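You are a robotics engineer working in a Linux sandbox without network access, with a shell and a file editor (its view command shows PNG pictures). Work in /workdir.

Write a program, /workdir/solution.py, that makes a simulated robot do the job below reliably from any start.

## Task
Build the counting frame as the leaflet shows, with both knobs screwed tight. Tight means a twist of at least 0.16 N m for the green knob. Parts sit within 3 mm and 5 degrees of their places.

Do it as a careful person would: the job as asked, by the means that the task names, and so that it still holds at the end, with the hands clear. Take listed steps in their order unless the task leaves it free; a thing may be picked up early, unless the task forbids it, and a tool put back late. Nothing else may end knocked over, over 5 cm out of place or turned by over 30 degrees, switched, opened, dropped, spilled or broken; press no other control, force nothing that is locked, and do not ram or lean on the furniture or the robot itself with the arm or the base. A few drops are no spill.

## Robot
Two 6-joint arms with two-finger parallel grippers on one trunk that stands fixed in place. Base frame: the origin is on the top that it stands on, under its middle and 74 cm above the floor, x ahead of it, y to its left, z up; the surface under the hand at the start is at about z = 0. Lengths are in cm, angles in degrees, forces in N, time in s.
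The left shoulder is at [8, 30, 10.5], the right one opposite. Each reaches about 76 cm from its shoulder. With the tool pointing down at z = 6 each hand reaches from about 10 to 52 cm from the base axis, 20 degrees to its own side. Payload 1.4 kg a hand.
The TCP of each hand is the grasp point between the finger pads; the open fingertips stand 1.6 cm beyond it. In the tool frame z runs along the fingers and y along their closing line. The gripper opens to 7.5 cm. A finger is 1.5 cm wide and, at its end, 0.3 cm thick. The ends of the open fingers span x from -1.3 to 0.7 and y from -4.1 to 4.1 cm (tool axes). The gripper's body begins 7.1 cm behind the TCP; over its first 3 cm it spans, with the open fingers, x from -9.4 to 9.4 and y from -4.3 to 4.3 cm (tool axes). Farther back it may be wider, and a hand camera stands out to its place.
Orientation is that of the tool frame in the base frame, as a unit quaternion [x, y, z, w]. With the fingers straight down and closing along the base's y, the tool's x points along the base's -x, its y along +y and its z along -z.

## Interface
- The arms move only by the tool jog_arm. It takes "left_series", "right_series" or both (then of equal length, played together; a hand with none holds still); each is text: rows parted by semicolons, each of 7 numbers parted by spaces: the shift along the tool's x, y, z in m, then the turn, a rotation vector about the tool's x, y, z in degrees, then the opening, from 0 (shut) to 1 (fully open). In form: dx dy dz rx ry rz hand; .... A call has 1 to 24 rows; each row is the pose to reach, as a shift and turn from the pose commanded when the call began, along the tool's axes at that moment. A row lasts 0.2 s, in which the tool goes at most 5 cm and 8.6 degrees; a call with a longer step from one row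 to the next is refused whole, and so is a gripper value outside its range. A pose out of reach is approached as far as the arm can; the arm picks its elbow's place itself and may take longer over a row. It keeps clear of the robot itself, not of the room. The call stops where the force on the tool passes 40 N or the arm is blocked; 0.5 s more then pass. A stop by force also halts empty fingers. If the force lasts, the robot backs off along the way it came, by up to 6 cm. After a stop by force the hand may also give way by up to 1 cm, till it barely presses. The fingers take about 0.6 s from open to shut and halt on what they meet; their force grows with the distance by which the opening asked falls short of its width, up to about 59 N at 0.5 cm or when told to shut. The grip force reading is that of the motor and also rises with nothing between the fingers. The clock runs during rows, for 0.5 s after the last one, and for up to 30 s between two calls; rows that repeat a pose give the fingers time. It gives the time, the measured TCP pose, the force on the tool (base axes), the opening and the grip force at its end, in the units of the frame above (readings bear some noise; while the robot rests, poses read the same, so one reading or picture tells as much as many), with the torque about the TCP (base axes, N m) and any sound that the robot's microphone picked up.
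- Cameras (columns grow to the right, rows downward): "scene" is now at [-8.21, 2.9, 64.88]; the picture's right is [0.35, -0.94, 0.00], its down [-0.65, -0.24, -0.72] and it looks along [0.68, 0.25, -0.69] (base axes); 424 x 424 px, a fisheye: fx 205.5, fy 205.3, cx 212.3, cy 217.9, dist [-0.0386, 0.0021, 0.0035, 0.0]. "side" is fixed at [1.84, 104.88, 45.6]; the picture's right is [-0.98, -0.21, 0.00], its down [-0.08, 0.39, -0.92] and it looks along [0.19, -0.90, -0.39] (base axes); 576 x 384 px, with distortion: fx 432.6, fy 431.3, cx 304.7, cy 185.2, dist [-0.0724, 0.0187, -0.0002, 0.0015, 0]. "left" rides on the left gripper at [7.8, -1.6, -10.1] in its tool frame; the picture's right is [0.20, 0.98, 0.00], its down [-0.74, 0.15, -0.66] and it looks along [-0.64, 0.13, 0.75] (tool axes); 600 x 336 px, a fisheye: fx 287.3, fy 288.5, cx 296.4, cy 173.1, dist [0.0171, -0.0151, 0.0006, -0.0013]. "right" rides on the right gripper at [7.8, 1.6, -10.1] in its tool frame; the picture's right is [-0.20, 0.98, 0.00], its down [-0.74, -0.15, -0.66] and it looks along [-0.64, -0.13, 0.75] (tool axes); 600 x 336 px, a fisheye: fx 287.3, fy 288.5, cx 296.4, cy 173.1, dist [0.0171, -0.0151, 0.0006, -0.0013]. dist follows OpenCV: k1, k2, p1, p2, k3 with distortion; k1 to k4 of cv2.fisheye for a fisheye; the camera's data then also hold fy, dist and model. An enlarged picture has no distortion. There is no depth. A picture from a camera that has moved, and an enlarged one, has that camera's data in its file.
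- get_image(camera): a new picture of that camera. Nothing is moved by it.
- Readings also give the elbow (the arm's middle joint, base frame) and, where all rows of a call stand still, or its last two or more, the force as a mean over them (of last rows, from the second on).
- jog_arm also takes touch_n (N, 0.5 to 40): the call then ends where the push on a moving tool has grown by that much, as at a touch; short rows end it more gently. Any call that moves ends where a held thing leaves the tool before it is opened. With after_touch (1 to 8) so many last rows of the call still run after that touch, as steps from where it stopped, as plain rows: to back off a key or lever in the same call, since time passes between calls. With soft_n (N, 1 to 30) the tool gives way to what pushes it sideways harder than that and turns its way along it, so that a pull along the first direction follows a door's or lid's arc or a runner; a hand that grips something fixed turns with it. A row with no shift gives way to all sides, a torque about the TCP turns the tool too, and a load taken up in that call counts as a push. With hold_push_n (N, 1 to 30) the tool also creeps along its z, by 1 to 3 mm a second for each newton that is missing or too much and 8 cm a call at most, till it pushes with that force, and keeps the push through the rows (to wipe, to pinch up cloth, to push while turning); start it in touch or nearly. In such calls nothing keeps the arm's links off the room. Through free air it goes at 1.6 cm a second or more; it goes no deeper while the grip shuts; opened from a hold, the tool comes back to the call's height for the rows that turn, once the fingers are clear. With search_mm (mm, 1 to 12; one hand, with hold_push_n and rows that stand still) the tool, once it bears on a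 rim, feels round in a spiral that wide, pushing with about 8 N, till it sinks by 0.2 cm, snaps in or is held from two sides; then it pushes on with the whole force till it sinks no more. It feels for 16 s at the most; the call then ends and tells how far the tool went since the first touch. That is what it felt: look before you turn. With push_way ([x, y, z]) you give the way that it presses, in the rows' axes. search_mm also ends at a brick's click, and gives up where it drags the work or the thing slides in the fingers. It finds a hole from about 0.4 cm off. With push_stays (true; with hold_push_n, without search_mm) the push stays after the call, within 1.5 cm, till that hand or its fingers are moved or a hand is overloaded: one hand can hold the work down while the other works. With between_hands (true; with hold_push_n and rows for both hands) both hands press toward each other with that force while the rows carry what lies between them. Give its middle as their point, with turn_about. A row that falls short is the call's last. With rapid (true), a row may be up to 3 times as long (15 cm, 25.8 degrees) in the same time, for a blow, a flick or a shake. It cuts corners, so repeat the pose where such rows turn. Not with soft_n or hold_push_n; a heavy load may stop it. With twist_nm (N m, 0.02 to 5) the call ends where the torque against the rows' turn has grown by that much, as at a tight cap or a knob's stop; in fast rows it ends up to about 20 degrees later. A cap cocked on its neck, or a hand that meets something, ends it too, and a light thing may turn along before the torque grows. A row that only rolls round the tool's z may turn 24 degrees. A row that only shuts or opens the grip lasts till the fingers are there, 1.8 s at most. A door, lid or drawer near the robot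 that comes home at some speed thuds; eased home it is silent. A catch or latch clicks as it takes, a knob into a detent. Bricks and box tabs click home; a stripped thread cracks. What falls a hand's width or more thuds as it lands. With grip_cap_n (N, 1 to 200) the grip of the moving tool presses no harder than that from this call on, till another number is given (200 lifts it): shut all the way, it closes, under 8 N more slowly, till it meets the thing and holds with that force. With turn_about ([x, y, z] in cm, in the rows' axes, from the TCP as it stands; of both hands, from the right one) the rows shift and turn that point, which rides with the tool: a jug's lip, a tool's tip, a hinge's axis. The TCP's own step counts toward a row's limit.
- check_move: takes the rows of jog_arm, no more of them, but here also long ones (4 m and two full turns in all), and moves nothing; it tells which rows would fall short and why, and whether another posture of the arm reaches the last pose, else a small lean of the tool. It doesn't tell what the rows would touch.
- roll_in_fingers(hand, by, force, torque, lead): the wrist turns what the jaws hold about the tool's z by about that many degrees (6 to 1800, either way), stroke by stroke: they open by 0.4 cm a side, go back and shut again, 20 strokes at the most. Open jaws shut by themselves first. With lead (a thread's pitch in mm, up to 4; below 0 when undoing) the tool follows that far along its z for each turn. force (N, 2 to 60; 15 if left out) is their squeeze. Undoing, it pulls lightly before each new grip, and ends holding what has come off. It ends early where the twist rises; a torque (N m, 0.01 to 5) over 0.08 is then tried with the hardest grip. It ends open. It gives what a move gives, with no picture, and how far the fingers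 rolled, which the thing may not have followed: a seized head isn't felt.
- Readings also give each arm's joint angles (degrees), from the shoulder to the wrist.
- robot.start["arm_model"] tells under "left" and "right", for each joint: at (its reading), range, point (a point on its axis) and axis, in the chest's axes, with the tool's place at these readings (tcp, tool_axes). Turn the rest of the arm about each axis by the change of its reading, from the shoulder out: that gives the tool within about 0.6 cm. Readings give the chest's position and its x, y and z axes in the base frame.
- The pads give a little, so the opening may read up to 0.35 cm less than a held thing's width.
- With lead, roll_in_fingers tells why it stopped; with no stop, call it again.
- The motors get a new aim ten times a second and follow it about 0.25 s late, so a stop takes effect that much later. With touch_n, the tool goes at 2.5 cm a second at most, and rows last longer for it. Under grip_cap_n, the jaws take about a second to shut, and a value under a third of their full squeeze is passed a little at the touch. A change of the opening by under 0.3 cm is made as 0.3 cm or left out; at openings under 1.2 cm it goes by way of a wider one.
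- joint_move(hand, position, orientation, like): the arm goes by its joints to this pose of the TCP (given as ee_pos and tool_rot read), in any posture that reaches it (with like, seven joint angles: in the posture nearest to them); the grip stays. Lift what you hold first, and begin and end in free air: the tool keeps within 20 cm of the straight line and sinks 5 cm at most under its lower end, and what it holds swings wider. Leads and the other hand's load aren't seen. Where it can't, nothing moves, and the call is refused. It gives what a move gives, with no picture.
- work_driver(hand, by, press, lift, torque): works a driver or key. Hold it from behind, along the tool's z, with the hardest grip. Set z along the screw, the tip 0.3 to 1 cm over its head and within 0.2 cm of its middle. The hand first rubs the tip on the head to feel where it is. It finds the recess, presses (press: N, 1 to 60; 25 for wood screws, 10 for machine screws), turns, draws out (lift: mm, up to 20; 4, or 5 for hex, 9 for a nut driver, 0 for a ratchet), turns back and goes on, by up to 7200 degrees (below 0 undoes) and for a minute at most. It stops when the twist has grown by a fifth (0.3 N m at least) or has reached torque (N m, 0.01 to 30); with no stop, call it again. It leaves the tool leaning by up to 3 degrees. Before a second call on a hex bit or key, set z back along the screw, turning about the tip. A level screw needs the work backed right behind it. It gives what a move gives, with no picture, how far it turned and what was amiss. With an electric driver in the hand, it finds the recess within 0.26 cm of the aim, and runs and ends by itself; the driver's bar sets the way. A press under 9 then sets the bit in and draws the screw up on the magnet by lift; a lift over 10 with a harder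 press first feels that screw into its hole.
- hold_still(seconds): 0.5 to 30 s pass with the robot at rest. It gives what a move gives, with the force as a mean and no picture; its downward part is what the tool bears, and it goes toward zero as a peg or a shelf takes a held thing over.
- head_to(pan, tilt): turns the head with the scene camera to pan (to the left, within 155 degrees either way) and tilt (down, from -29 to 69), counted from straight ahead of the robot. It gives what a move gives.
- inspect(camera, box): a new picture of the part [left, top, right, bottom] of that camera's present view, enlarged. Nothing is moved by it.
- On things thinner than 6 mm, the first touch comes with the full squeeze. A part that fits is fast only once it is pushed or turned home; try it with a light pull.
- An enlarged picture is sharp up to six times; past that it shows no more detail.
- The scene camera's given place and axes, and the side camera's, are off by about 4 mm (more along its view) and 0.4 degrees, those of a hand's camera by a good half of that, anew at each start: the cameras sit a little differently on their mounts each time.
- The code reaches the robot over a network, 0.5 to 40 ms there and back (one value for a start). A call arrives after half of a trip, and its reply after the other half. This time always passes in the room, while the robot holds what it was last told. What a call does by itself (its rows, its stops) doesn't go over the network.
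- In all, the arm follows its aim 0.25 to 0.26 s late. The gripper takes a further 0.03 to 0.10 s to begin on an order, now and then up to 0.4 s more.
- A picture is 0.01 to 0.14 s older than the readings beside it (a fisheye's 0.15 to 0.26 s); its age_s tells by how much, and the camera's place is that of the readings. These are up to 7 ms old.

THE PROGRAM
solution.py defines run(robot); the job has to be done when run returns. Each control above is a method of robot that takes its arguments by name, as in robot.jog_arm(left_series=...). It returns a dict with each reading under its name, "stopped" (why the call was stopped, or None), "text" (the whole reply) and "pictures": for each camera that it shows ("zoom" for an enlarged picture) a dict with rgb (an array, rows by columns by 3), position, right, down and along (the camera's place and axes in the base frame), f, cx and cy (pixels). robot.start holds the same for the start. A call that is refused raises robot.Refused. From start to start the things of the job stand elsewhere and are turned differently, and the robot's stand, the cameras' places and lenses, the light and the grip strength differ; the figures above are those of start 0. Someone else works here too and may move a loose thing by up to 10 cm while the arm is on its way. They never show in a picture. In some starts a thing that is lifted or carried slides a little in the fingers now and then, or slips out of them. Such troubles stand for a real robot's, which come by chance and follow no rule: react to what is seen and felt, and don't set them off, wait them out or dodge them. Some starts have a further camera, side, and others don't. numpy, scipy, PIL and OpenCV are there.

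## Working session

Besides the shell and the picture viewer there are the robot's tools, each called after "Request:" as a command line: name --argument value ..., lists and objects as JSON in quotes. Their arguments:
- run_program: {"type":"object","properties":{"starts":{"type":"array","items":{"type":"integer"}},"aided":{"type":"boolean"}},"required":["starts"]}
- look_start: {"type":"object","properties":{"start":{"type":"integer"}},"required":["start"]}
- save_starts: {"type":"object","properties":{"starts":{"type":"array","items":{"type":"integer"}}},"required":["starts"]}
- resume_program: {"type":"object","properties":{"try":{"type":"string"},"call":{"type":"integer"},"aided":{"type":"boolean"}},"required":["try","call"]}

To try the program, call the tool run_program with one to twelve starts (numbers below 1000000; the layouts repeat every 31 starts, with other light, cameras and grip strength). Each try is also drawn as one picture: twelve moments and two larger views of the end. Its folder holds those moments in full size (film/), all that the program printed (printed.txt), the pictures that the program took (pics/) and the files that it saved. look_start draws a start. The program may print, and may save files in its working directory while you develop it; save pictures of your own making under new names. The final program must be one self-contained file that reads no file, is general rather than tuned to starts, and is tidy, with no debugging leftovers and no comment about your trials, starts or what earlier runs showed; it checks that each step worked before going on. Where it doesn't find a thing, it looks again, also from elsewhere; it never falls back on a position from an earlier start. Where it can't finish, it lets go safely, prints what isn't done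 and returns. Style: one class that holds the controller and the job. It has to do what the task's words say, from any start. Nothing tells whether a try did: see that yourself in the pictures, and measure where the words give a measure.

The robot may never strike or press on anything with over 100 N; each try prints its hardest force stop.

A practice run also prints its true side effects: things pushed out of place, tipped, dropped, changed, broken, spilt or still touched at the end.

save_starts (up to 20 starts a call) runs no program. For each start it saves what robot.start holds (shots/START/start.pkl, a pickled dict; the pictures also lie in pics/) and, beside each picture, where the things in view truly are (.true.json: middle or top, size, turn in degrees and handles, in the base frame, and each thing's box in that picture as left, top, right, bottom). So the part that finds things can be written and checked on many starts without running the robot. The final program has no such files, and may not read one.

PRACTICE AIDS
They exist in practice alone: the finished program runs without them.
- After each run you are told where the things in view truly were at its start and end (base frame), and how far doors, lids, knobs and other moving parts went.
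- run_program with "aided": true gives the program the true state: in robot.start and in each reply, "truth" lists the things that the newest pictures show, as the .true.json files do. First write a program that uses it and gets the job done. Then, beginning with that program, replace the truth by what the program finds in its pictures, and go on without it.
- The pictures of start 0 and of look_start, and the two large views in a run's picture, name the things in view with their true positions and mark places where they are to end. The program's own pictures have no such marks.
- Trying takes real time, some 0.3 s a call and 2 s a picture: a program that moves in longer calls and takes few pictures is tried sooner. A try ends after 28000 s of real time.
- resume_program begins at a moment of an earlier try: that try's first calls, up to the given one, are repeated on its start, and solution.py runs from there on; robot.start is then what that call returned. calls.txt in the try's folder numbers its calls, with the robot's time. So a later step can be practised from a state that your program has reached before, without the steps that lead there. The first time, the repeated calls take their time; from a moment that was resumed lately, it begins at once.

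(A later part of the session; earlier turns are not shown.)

View /tmp/a.png

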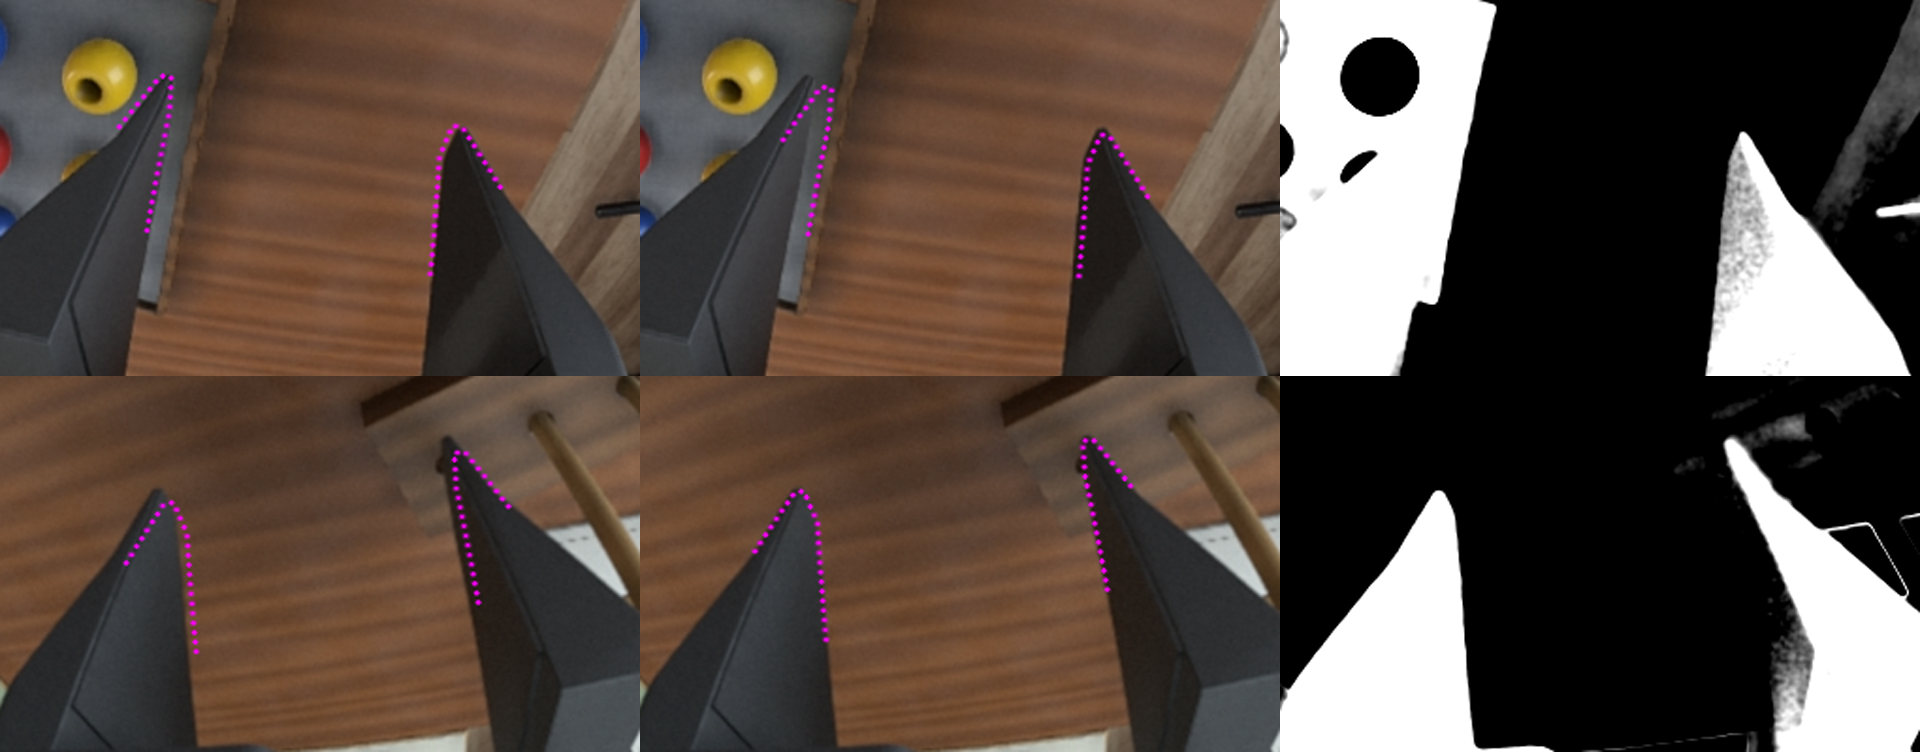

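```bash
cd /workdir && wc -l src/*.py && cat src/a_head.py src/b_state.py
```

```text
   255 src/a_head.py
   231 src/b_state.py
   156 src/c_motion.py
   350 src/d_vision.py
   141 src/e_plan.py
   302 src/f_handle.py
   218 src/g_survey.py
   286 src/h_job.py
  1939 total
"""Builds the counting frame: three rods, nine beads, the top rail and two knobs.

One Kalman filter holds the poses of all parts together with the errors of the
arms and cameras. It is fed with the parts' outlines as the cameras see them,
and every grip and fit is steered by it.

Lengths are in cm, angles in degrees, and poses are 4 x 4 matrices.
"""
from itertools import permutations, product

import cv2
import numpy as np
from scipy.sparse.csgraph import shortest_path
from scipy.spatial import ConvexHull
from scipy.spatial.transform import Rotation

HANDS = ('left', 'right')
JOINTS = [0, 1, 3, 4, 5, 6]             # the entries of a joint reading that move
UP = np.array([0.0, 0.0, 1.0])
FULL_OPENING = 7.5
SHOULDER = np.eye(6)[1]                 # the joint that lifts and lowers the whole arm
JOINT_MARGIN = np.array([4, 4, 4, 3.5, 8, 4])
SEAT = np.array([-0.25, 0.0, 0.9])      # where on the pads a part is held, in the tool's frame
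PLAY = np.array([0.2, 0.15, 0.12, 0.15, 0.2, 0.25])     # by which a joint may differ from its reading from move to move
STIFFNESS = np.array([80, 80, 80, 10, 10, 10])          # of the joints, in N m to the radian
DELAY = np.array([0, 0, 0, 0.42, 0.42, 0.42])           # the rows by which the wrist's joints follow later than the others
FREE = np.inf
PARKED = np.array([-140.0, 15, 62, 80, 90, 0])          # swung back, out of the head's view of the table
WAITING = np.array([-65.0, 0, 62, 84, 90, 0])           # swung aside with a part, but still over the table
LOOKOUTS = np.array([[-70, -25, 35, 45, 60, -105], [70, 35, 95, 76, 120, 105]])       # the range of postures to look from
SLIDE = np.array([0.4, 0.03, 0.4, 0.5, 4, 0.5])     # by which a part may slide and turn between the pads
NUDGE = np.array([1.2, 1.2, 0, 0, 0, 4])            # by which a thing may have been pushed and still be followed
CREEP = [0.1, 0.1, 0, 0, 0, 0.4]        # by which the base moves as it is worked on
LIFT = 3.2                              # by which a part is lifted clear of where it stood
BODY_BALLS = 19                         # of the balls that cover a hand, the first so many cover all but its fingers
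CHART_STEP = 0.25                       # cm to a pixel on a plan of the table
MAST = np.array([(-0.6 - 0.13 * z, 0, z, 3.4) for z in range(11, 50, 3)])      # as balls

# The parts. The base's x runs from the "2" hole to the "4" hole, with the digits on its -y side.
PLATE_TOP = 2.8
HOLE_FLOOR = 0.7
POST_X = 9.8
POST_TOP = 15.8
STUD_TOP = 18.6
ROD_LENGTH = 16.0
HOLDER_PITCH = 4.5
HOLDER_FLOOR = 0.5
HOLDER_TOP = 2.5
TRAY_FLOOR = 0.5
BEAD_HEIGHT = 2.6
BEAD_RADIUS = 1.6
THREADED = 1.7                          # how far a bead is led down its rod
RAIL_HEIGHT = 1.7
KNOB_HEIGHT = 2.4
THREAD_PITCH = 0.1
THREAD_ANGLE = 2160                     # through which a knob turns from its first thread to its seat
TIGHT = 0.26                            # N m over the idle reading: the task's 0.16, with a margin
KNOB_SEATED = POST_TOP + RAIL_HEIGHT + KNOB_HEIGHT / 2
KNOB_STARTED = KNOB_SEATED + THREAD_PITCH * THREAD_ANGLE / 360
ROWS = (('red', 2, -5.0), ('yellow', 3, 0.0), ('blue', 4, 5.0))     # colour, beads, x of the hole
COLOURS = ('red', 'yellow', 'blue')
LACQUERS = COLOURS + ('green',)
PLACES = ([('rod', x, HOLE_FLOOR) for _, _, x in ROWS]               # kind, x and z, in the leaflet's order
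          + [(colour, x, PLATE_TOP + (i + 0.5) * BEAD_HEIGHT) for colour, count, x in ROWS for i in range(count)]
          + [('rail', 0.0, POST_TOP)] + [('knob', x, KNOB_STARTED) for x in (-POST_X, POST_X)])


def unit(v):
    v = np.asarray(v, float)
    return v / (np.linalg.norm(v, axis=-1, keepdims=True) + 1e-12)


def turn(vector):
    """The rotation matrix of a rotation vector."""
    return Rotation.from_rotvec(vector, degrees=True).as_matrix()


def turn_vector(matrix):
    return Rotation.from_matrix(matrix).as_rotvec(degrees=True)


def pose(position=(0, 0, 0), rotation=np.eye(3)):
    position, rotation = np.asarray(position, float), np.asarray(rotation, float)
    result = np.zeros(np.broadcast_shapes(position.shape[:-1], rotation.shape[:-2]) + (4, 4))
    result[..., :3, :3], result[..., :3, 3], result[..., 3, 3] = rotation, position, 1
    return result


def upright(position, yaw=0.0):
    return pose(position, turn(np.multiply.outer(yaw, UP)))


def inverse(frame):
    return np.linalg.inv(frame)


def carry(frame, points):
    """Points of a frame (or of each of several frames), given in its parent's."""
    points = np.asarray(points, float)
    origin = frame[..., :3, 3] if points.ndim == 1 else frame[..., None, :3, 3]
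    return points @ np.swapaxes(frame[..., :3, :3], -1, -2) + origin


def heading(vector):
    return np.degrees(np.arctan2(vector[..., 1], vector[..., 0]))


def lean(frame):
    """The angle between a frame's z and the vertical."""
    return np.degrees(np.arccos(np.clip(frame[2, 2], -1, 1)))


def twists(frame):
    """The twists, as columns, of unit shifts along and unit turns about a frame's axes."""
    axes = frame[:3, :3]
    rate = np.radians(axes)
    return np.block([[axes, np.cross(frame[:3, 3], rate.T).T], [np.zeros((3, 3)), rate]])


def tool_rotation(azimuth, tilt):
    """Fingers down, then tilted outward toward the azimuth; they close on a level line."""
    azimuth, tilt = np.broadcast_arrays(azimuth, tilt)
    angles = np.stack([azimuth, -tilt], -1)
    return Rotation.from_euler('ZY', angles, degrees=True).as_matrix() @ np.diag([-1.0, 1.0, -1.0])


def solid(points, paint=None):
    """A convex solid. One with a paint is tracked by its outline; a flat one is a face of another, or a hole's mouth."""
    points = np.array(points, float)
    planes = np.unique(ConvexHull(points).equations.round(4), axis=0)
    low, high = points.min(0), points.max(0)
    return dict(points=points, planes=planes, paint=paint, middle=(low + high) / 2, half=(high - low) / 2,
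                flat=high[2] - low[2] < 0.05)


def block(half_x, half_y, foot, top, paint=None):
    return solid([(x, y, z) for x in (-half_x, half_x) for y in (-half_y, half_y) for z in (foot, top)], paint)


def lathe(profile, paint=None, x=0.0, sides=24):
    """A turned solid from its (radius, z) profile."""
    angles = np.linspace(0, 2 * np.pi, sides, endpoint=False)
    scale = 1 + (np.pi / sides) ** 2 / 3
    return solid([(x + scale * r * np.cos(a), scale * r * np.sin(a), z) for r, z in profile for a in angles], paint)


def finger(side):
    """A finger as two convex pieces, with its pad in the plane y = 0."""
    cuts = ((1.6, -0.65, 0.45, 0.0, 0.28), (-1.3, -2.9, 0.7, 0.04, 0.65),
            (-4.3, -5.2, 0.93, 0.1, 1.9), (-7.0, -7.3, 1.1, 0.15, 2.4))     # z, x range, y range
    rings = [[(x, side * y, z) for x in (x0, x1) for y in (y0, y1)] for z, x0, x1, y0, y1 in cuts]
    return [solid(rings[0] + rings[1], 'dark'), solid(rings[1] + rings[2] + rings[3])]


def bead(paint):
    angles = np.linspace(-1, 1, 13) * np.arcsin(BEAD_HEIGHT / 2 / BEAD_RADIUS)
    return [lathe(BEAD_RADIUS * np.column_stack([np.cos(angles), np.sin(angles)]), paint)]


SHAPES = {
    'base': [block(11.8, 4.0, foot, PLATE_TOP, 'wood') for foot in (0, PLATE_TOP - 0.02)]
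    + [lathe([(0.9, PLATE_TOP), (0.9, POST_TOP - 0.12), (0.78, POST_TOP)], 'wood', x) for x in (-POST_X, POST_X)]
    + [lathe([(0.29, POST_TOP), (0.29, STUD_TOP - 0.08), (0.22, STUD_TOP)], 'steel', x) for x in (-POST_X, POST_X)]
    + [lathe([(0.55, PLATE_TOP - 0.12), (0.55, PLATE_TOP - 0.1)], 'hole', x) for _, _, x in ROWS],
    'rod': [lathe([(0.35, 0), (0.5, 0.15), (0.5, ROD_LENGTH - 0.15), (0.35, ROD_LENGTH)], 'wood')],
    'standing rod': [lathe([(0.5, HOLDER_TOP - HOLDER_FLOOR + 0.1), (0.5, ROD_LENGTH - 0.15), (0.35, ROD_LENGTH)], 'wood')],
    'rail': [block(11.8, 1.6, foot, RAIL_HEIGHT, 'wood') for foot in (0, RAIL_HEIGHT - 0.02)]
    + [lathe([(0.36, RAIL_HEIGHT - 0.12), (0.36, RAIL_HEIGHT - 0.1)], 'hole', x) for x in (-POST_X, POST_X)],
    'knob': [lathe([(0.88, -1.2), (1.25, -0.72), (1.37, 0.2), (1.23, 0.78), (0.77, 1.16), (0.3, 1.22)], 'green')],
    'red': bead('red'), 'yellow': bead('yellow'), 'blue': bead('blue'),
    'holder': [block(7.0, 3.3, 0, HOLDER_TOP)],
    'tray': [block(11.25, 11.25, 0, TRAY_FLOOR)],
    'leaflet': [block(1.0, 22.0, 0, 31)],
    'finger+': finger(1), 'finger-': finger(-1),
    'palm': [solid([(x, y, z) for x in (-9, 0) for y in (-4.5, 4.5) for z in (-10, -6.9)])],
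    'footing': [block(4.9, 4.9, 0, 9.2)]        # the room that the mast's foot and the arms' feet claim
    + [solid([(x, side * y, z) for x in (1.5, 10.4) for y in (18, 42) for z in (0, 6.7)]) for side in (-1, 1)],
    'mount': [],
}


def lattice(xs, ys, zs):
    return np.array([(x, y, z) for x in xs for y in ys for z in zs], float)


def circle(radius, z, count):
    angles = np.linspace(0, 2 * np.pi, count, endpoint=False)
    return np.column_stack([radius * np.cos(angles), radius * np.sin(angles), np.full(count, z)])


def pattern(paint, rest, yaws, least, spread, inside, *outside):
    """What a thing looks like at rest on the table: points that show its paint, and points round it that do not.

    A find counts from the least fit on, and has the given spread.
    """
    outside = np.vstack(outside)
    weights = np.append(np.full(len(inside), 1 / len(inside)), np.full(len(outside), -1 / len(outside)))
    return dict(paint=paint, rest=rest, yaws=yaws, least=least, spread=spread,
                points=np.vstack([inside, outside]), weights=weights)


def ball_pattern(paint, radius, height):
    return pattern(paint, pose(height * UP), [0], 0.5, [1, 1, 0, 0, 0, 0],
                   np.vstack([circle(0.75 * radius, height, 12), circle(0.45 * radius, height, 6)]),
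                   circle(1.7 * radius, height, 12))


def base_pattern(*fitted):
    return pattern('wood', pose(), range(0, 180, 4), 0.3, [1, 1, 0, 0, 0, 3],
                   np.vstack([lattice(LENGTHWISE, [-3.5, 0, 3.5], [1.4]), lattice([-POST_X, POST_X], [0], [8, 11, 14]), *fitted]),
                   lattice(LENGTHWISE, [-5.8, 5.8], [1.4]), lattice([-13.6, 13.6], [-3, -1, 1, 3], [1.4]))


LEAFLET_REST = pose(rotation=turn([0, 30, 0]))
LENGTHWISE = np.linspace(-11, 11, 9)
PATTERNS = {
    'leaflet': pattern('white', LEAFLET_REST, range(-60, 61, 4), 0.6, [0] * 6,
                       carry(LEAFLET_REST, np.vstack([lattice([0], np.linspace(-20, 20, 9), [0.7, 2]), lattice([0], [-20.5, 20.5], [4, 7, 10, 13])])),
                       lattice([-1.5], np.linspace(-20, 20, 9), [0]), carry(LEAFLET_REST, lattice([0], [-23, 23], [1, 4, 7, 10]))),
    'base': base_pattern(), 'frame': base_pattern(lattice(LENGTHWISE, [-1, 0, 1], [POST_TOP + RAIL_HEIGHT])),
    'rail': pattern('wood', pose(), range(0, 180, 3), 0.7, [1, 1, 0, 0, 0, 3], lattice(LENGTHWISE, [-1.2, 1.2], [0.85]),
                    lattice(LENGTHWISE, [-2.9, 2.9], [0.85]), lattice([-13.1, 13.1], [-1, 0, 1], [0.85])),
    'rod': pattern('wood', pose(HOLDER_FLOOR * UP), range(0, 360, 30), 0.75, [1, 1, 0, 2, 2, 0],
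                   np.linspace([0, -0.2, 3.2], [0, 0.2, 15.8], 12),
                   lattice([0], [-1.4, 1.4], [4, 7, 10, 13, 16]), lattice([0], [0], [0, 0.8, 17.7, 18.5])),
    'knob': ball_pattern('green', 1.3, KNOB_HEIGHT / 2),
    **{colour: ball_pattern(colour, BEAD_RADIUS, TRAY_FLOOR + BEAD_HEIGHT / 2) for colour in COLOURS},
}
STOCK = {'leaflet': 1, 'base': 1, 'rail': 1, 'rod': 3, **{colour: count for colour, count, _ in ROWS}, 'knob': 2}


def grips(*holds):
    """Tool poses in a part's frame, each from the x and z of the spot held and the tool's tilt."""
    xs, zs, tilts = np.array(holds, float).T
    return pose(np.column_stack([xs, 0 * xs, zs]), tool_rotation(0, tilts)) @ pose(-SEAT)


# How each kind of part is handled: its width in the fingers, the opening to come with, its play on the base,
# the turns about its z that leave it the same, and the grips to choose from.
BALL_TILTS = (-35, -27, -15, 0, 8, 14, 20, 27, 35, 43)
HANDLING = {
    'base': dict(width=1.7, opening=4.0, spins=[0], grips=np.vstack([
        upright([x, 0, 0], azimuth) @ grips((0, 12.5, 14), (0, 12.5, 26))
        for x in (-POST_X, POST_X) for azimuth in range(0, 360, 20)])),
    'rod': dict(width=0.9, opening=3.0, play=[0.03, 0.03, 0.03, 0.7, 0.7, 0], spins=range(0, 360, 15), grips=grips(
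        (0, 14, 14), (0, 12.5, 8), (0, 12.5, 14), (0, 12.5, 20), (0, 11, 26), (0, 14, 26), (0, 12.5, 35))),
    'rail': dict(width=3.1, opening=5.2, play=[0.03, 0.03, 0.05, 0, 0, 0.2], spins=[0, 180],
                 grips=grips(*[(x, 1.3, tilt) for x in (0, -5, 5) for tilt in (14, 20, 27, 35, 43)])),
    'knob': dict(width=2.65, opening=4.6, play=[0.02, 0.02, 0.1, 0, 0, 0], spins=range(0, 360, 6),
                 grips=grips(*[(0, 0.2, tilt) for tilt in BALL_TILTS])),
    **{colour: dict(width=3.05, opening=4.8, play=[0.1, 0.1, 0.05, 0, 0, 0], spins=range(0, 360, 15),
                    grips=grips(*[(0, 0, tilt) for tilt in BALL_TILTS])) for colour in COLOURS},
}


class FrameBuilder:
    """The controller and the job."""

    def __init__(self, robot):
        self.robot = robot
        self.random = np.random.default_rng(0)
        self.cov = np.zeros((0, 0))     # of all errors that the filter estimates
        self.slots = {}                 # where a thing's errors are in cov
        self.things = {}                # name: kind, parent, pose in the parent's frame
        self.adrift = set()             # things in the filter that are being looked for anew
        self.tight = set()              # the x of each post whose knob is tight
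        self.turned = {-POST_X: 0, POST_X: 0}       # how far the knob on each post has been turned
        self.setbacks = 0               # troubles since the last step that worked
        self.arms = {}
        self.lenses = {}
        self.head = np.eye(4)           # the scene camera's pose as the robot gives it
        self.reading = robot.start
        self.put('trunk', 'mount', np.eye(4), [0, 0, 0, 1.2, 1.5, 0])
        self.things['footing'] = dict(kind='footing', parent=None, pose=np.eye(4))
        for hand in HANDS:
            self.add_arm(hand)
        self.take_reading(robot.start)
        for eye in ('scene',) + HANDS:
            self.add_camera(eye)

    # ---- The estimated state -------------------------------------------------------------

    def reserve(self, name, spread):
        if name not in self.slots:
            self.slots[name] = len(self.cov) + np.arange(6)
            self.cov = np.pad(self.cov, (0, 6))
        slot = self.slots[name]
        self.cov[slot, :] = self.cov[:, slot] = 0
        self.cov[slot, slot] = np.square(spread)

    def add_arm(self, hand):
        model = self.reading['arm_model'][hand]
        chest = np.array(self.reading['chest position'])
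        axes, points = unit(np.array(model['axis'])[JOINTS]), np.array(model['point'])[JOINTS] + chest
        screws = np.zeros((6, 4, 4))
        screws[:, :3, :3] = np.cross(np.eye(3)[None], axes[:, None])
        screws[:, :3, 3] = np.cross(points, axes)
        tool = pose(np.array(model['tcp']) + chest, turn(turn_vector(np.array(model['tool_axes']).T)))
        limits = np.array(model['range'])[JOINTS]
        self.arms[hand] = dict(
            axes=axes, points=points, screws=screws, tool=tool, at=np.array(model['at'])[JOINTS],
            low=limits[:, 0] + JOINT_MARGIN, high=limits[:, 1] - JOINT_MARGIN,
            bias=np.zeros(6), play=np.zeros(6), angles=np.array(model['at'])[JOINTS],
            command=self.read_pose(hand), way=np.zeros(6), trim=np.zeros(6), opening=FULL_OPENING, held=None,
            engaged=False, snags=[])
        self.put(hand + ' mount', 'mount', np.eye(4), [2, 2, 2, 0.3, 0.3, 0.2], 'trunk')
        self.reserve((hand, 'bias'), [0.8, 1.0, 1.0, 2.5, 2.0, 2.0])
        self.reserve((hand, 'play'), PLAY)
        self.pin(hand, [0, 0, 0], None, tool[:3, 3], [0.4] * 3)         # in sum, the errors shift the TCP but little
        for kind in ('finger+', 'finger-', 'palm'):
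            self.things[f'{hand} {kind}'] = dict(kind=kind, parent=hand, pose=np.eye(4))

    def add_camera(self, eye):
        view = self.make_view(eye, self.robot.start['pictures'][eye])
        self.lenses[eye] = {key: view[key] for key in ('focal', 'centre', 'fisheye', 'size', 'tint')}
        if eye == 'scene':
            self.head = view['given']
            self.put(eye + ' eye', 'mount', np.eye(4), [0.3, 0.3, 0.5, 0.35, 0.35, 0.35], 'head')
        else:
            mount = self.arms[eye]['mount'] = inverse(self.motor_pose(eye, self.arms[eye]['angles'])) @ view['given']
            self.put(eye + ' eye', 'mount', mount, [0.17, 0.17, 0.25, 0.2, 0.2, 0.2], eye)

    def put(self, name, kind, local, spread, parent=None):
        """Enters a thing anew, with the spread of its shift and turn in its own axes."""
        self.things[name] = dict(kind=kind, parent=parent, pose=local)
        self.reserve(name, spread)

    def loosen(self, name, spread, frame=None):
        """Lets a thing have shifted and turned by about so much, in its own or another frame."""
        own = self.where(name)
        link = np.linalg.solve(twists(own), twists(own if frame is None else frame)) * spread
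        self.cov[np.ix_(self.slots[name], self.slots[name])] += link @ link.T

    def where(self, name):
        """The estimated true pose of a thing or of a hand's TCP."""
        if name is None:
            return np.eye(4)
        if name == 'head':
            return self.head
        if name in HANDS:
            return self.tool_pose(name, self.true_angles(name))
        thing = self.things[name]
        return self.where(thing['parent']) @ thing['pose']

    def true_angles(self, hand):
        arm = self.arms[hand]
        return arm['angles'] + arm['bias'] + arm['play']

    def sway(self, name):
        """The twist that each of the filter's errors gives to a thing."""
        result = np.zeros((6, len(self.cov)))
        if name in HANDS:
            result = self.sway(name + ' mount')
            axes, points = self.joint_axes(name, self.chain(name, self.true_angles(name)))
            for part in ('bias', 'play'):
                result[:, self.slots[name, part]] = np.radians(np.hstack([np.cross(points, axes), axes]).T)
        elif name in self.things:
            result = self.sway(self.things[name]['parent'])
            if name in self.slots:
                result[:, self.slots[name]] = twists(self.where(name))
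        return result

    def correct(self, errors):
        for name, slot in self.slots.items():
            step = errors[slot]
            if name in self.things:
                self.things[name]['pose'] = self.things[name]['pose'] @ pose(step[:3], turn(step[3:]))
            elif name[0] in HANDS:
                self.arms[name[0]][name[1]] = self.arms[name[0]][name[1]] + step

    def attach(self, name, parent):
        """From now on a thing moves with another."""
        own = self.where(name)
        link = np.eye(len(self.cov))
        link[self.slots[name]] = np.linalg.solve(twists(own), self.sway(name) - self.sway(parent))
        self.cov = link @ self.cov @ link.T
        self.things[name].update(parent=parent, pose=inverse(self.where(parent)) @ own)

    def pin(self, name, point, other, place, spread):
        """Tells the filter that a point of a thing lies at a place of another, along the axes given a spread."""
        frame, point = self.where(other), carry(self.where(name), point)
        known = np.isfinite(spread)
        sway = self.sway(name) - self.sway(other)
        rates = (frame[:3, :3].T @ (sway[:3] + np.cross(sway[3:].T, point).T))[known]
        gain = self.cov @ rates.T @ np.linalg.inv(rates @ self.cov @ rates.T + np.diag(np.square(spread)[known]))
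        self.correct(gain @ (place - carry(inverse(frame), point))[known])
        self.cov -= gain @ rates @ self.cov

    def doubt(self, name, other, point):
        """The spread, along x, y and z, of one thing's place against another's at a point."""
        sway = self.sway(name) - self.sway(other)
        shift = sway[:3] + np.cross(sway[3:].T, point).T
        return np.sqrt(np.abs(np.diag(shift @ self.cov @ shift.T)))

    def named(self, *kinds):
        return [name for name, thing in self.things.items() if thing['kind'] in kinds]

    def loose(self, *kinds):
        return [name for name in self.named(*kinds) if self.things[name]['parent'] != 'base']

    def fitted(self, *kinds, x=None):
        """The parts of some kinds, or of any, that are on the base; with an x, those at that hole or post."""
        return [name for name in self.named(*(kinds or HANDLING)) if self.things[name]['parent'] == 'base'
                and (x is None or abs(self.things[name]['pose'][0, 3] - x) < 2)]

    def vacant(self):
        """The places on the base that are still empty."""
        return [(kind, x, z) for kind, x, z in PLACES
                if all(abs(self.things[name]['pose'][2, 3] - z) > 1.2 for name in self.fitted(kind, x=x))]

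    def put_on_base(self, name, kind, x, z):
        self.put(name, kind, pose([x, 0, z]), HANDLING[kind]['play'], 'base')

    def spare_name(self, kind):
        if STOCK[kind] == 1:
            return kind
        return next(name for name in (f'{kind} {i + 1}' for i in range(STOCK[kind])) if name not in self.things)

    def carrying(self):
        return any(arm['held'] for arm in self.arms.values())

    def snapshot(self):
        return (self.cov.copy(), {name: dict(thing) for name, thing in self.things.items()},
                {hand: (arm['bias'], arm['play']) for hand, arm in self.arms.items()})

    def restore(self, snapshot):
        self.cov = np.pad(snapshot[0], (0, len(self.cov) - len(snapshot[0])))
        self.things = {name: dict(thing) for name, thing in snapshot[1].items()}
        for hand, arm in self.arms.items():
            arm['bias'], arm['play'] = snapshot[2][hand]

    # ---- Kinematics ----------------------------------------------------------------------

    def chain(self, hand, angles):
        """How each link has moved from its pose in the arm's model."""
        arm = self.arms[hand]
        change = np.radians(angles - arm['at'])[..., None, None]
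        links = np.eye(4) + np.sin(change) * arm['screws'] + (1 - np.cos(change)) * (arm['screws'] @ arm['screws'])
        links[..., 0, :, :] = self.where(hand + ' mount') @ links[..., 0, :, :]
        for i in range(1, 6):
            links[..., i, :, :] = links[..., i - 1, :, :] @ links[..., i, :, :]
        return links

    def joint_axes(self, hand, links):
        arm = self.arms[hand]
        rotations = links[..., :3, :3]
        return ((rotations @ arm['axes'][..., None])[..., 0],
                (rotations @ arm['points'][..., None])[..., 0] + links[..., :3, 3])

    def tool_pose(self, hand, angles):
        return self.chain(hand, angles)[..., 5, :, :] @ self.arms[hand]['tool']

    def motor_pose(self, hand, angles):
        """The tool pose that the robot reads, or is to be given, for its motors' angles."""
        return inverse(self.where(hand + ' mount')) @ self.tool_pose(hand, angles)

    def motor_angles(self, hand, reading, seed):
        return self.solve(hand, self.where(hand + ' mount') @ reading, seed)[0][0]

    def solve(self, hand, poses, seed=None):
        """Joint angles for tool poses, and their distance from the joints' limits (below 0: out of reach)."""
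        arm = self.arms[hand]
        poses = np.reshape(poses, (-1, 4, 4))
        if seed is None:
            bearing = heading(poses[:, :3, 3] - arm['points'][0])
            roll = (heading(poses[:, :3, 1]) - 90 - bearing + 180) % 360 - 180
            seed = np.tile([0.0, 10, 90, 60, 90, 0], (len(poses), 1))
            seed[:, 0], seed[:, 5] = bearing * arm['axes'][0, 2], roll * arm['axes'][5, 2]
        angles = np.array(np.broadcast_to(seed, (len(poses), 6)), float)
        weights = np.array([1, 1, 1, 20, 20, 20.0])
        for _ in range(30):
            links = self.chain(hand, angles)
            now = links[:, 5] @ arm['tool']
            axes, points = self.joint_axes(hand, links)
            error = weights * np.hstack([poses[:, :3, 3] - now[:, :3, 3], np.radians(
                turn_vector(poses[:, :3, :3] @ now[:, :3, :3].transpose(0, 2, 1)))])
            if np.abs(error).max() < 1e-3:
                break
            rates = weights * np.concatenate([np.cross(axes, now[:, None, :3, 3] - points), axes], 2)
            step = np.degrees(np.linalg.solve(rates @ rates.transpose(0, 2, 1) + 0.5 * np.eye(6),
                                              rates @ error[..., None])[..., 0])
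            angles += step * np.minimum(1, 25 / (np.abs(step).max(1, keepdims=True) + 1e-9))
        motors = angles - arm['bias']
        margin = np.minimum(motors - arm['low'], arm['high'] - motors).min(1)
        return angles, np.where(np.abs(error).max(1) < 0.02, margin, -99.0)
```

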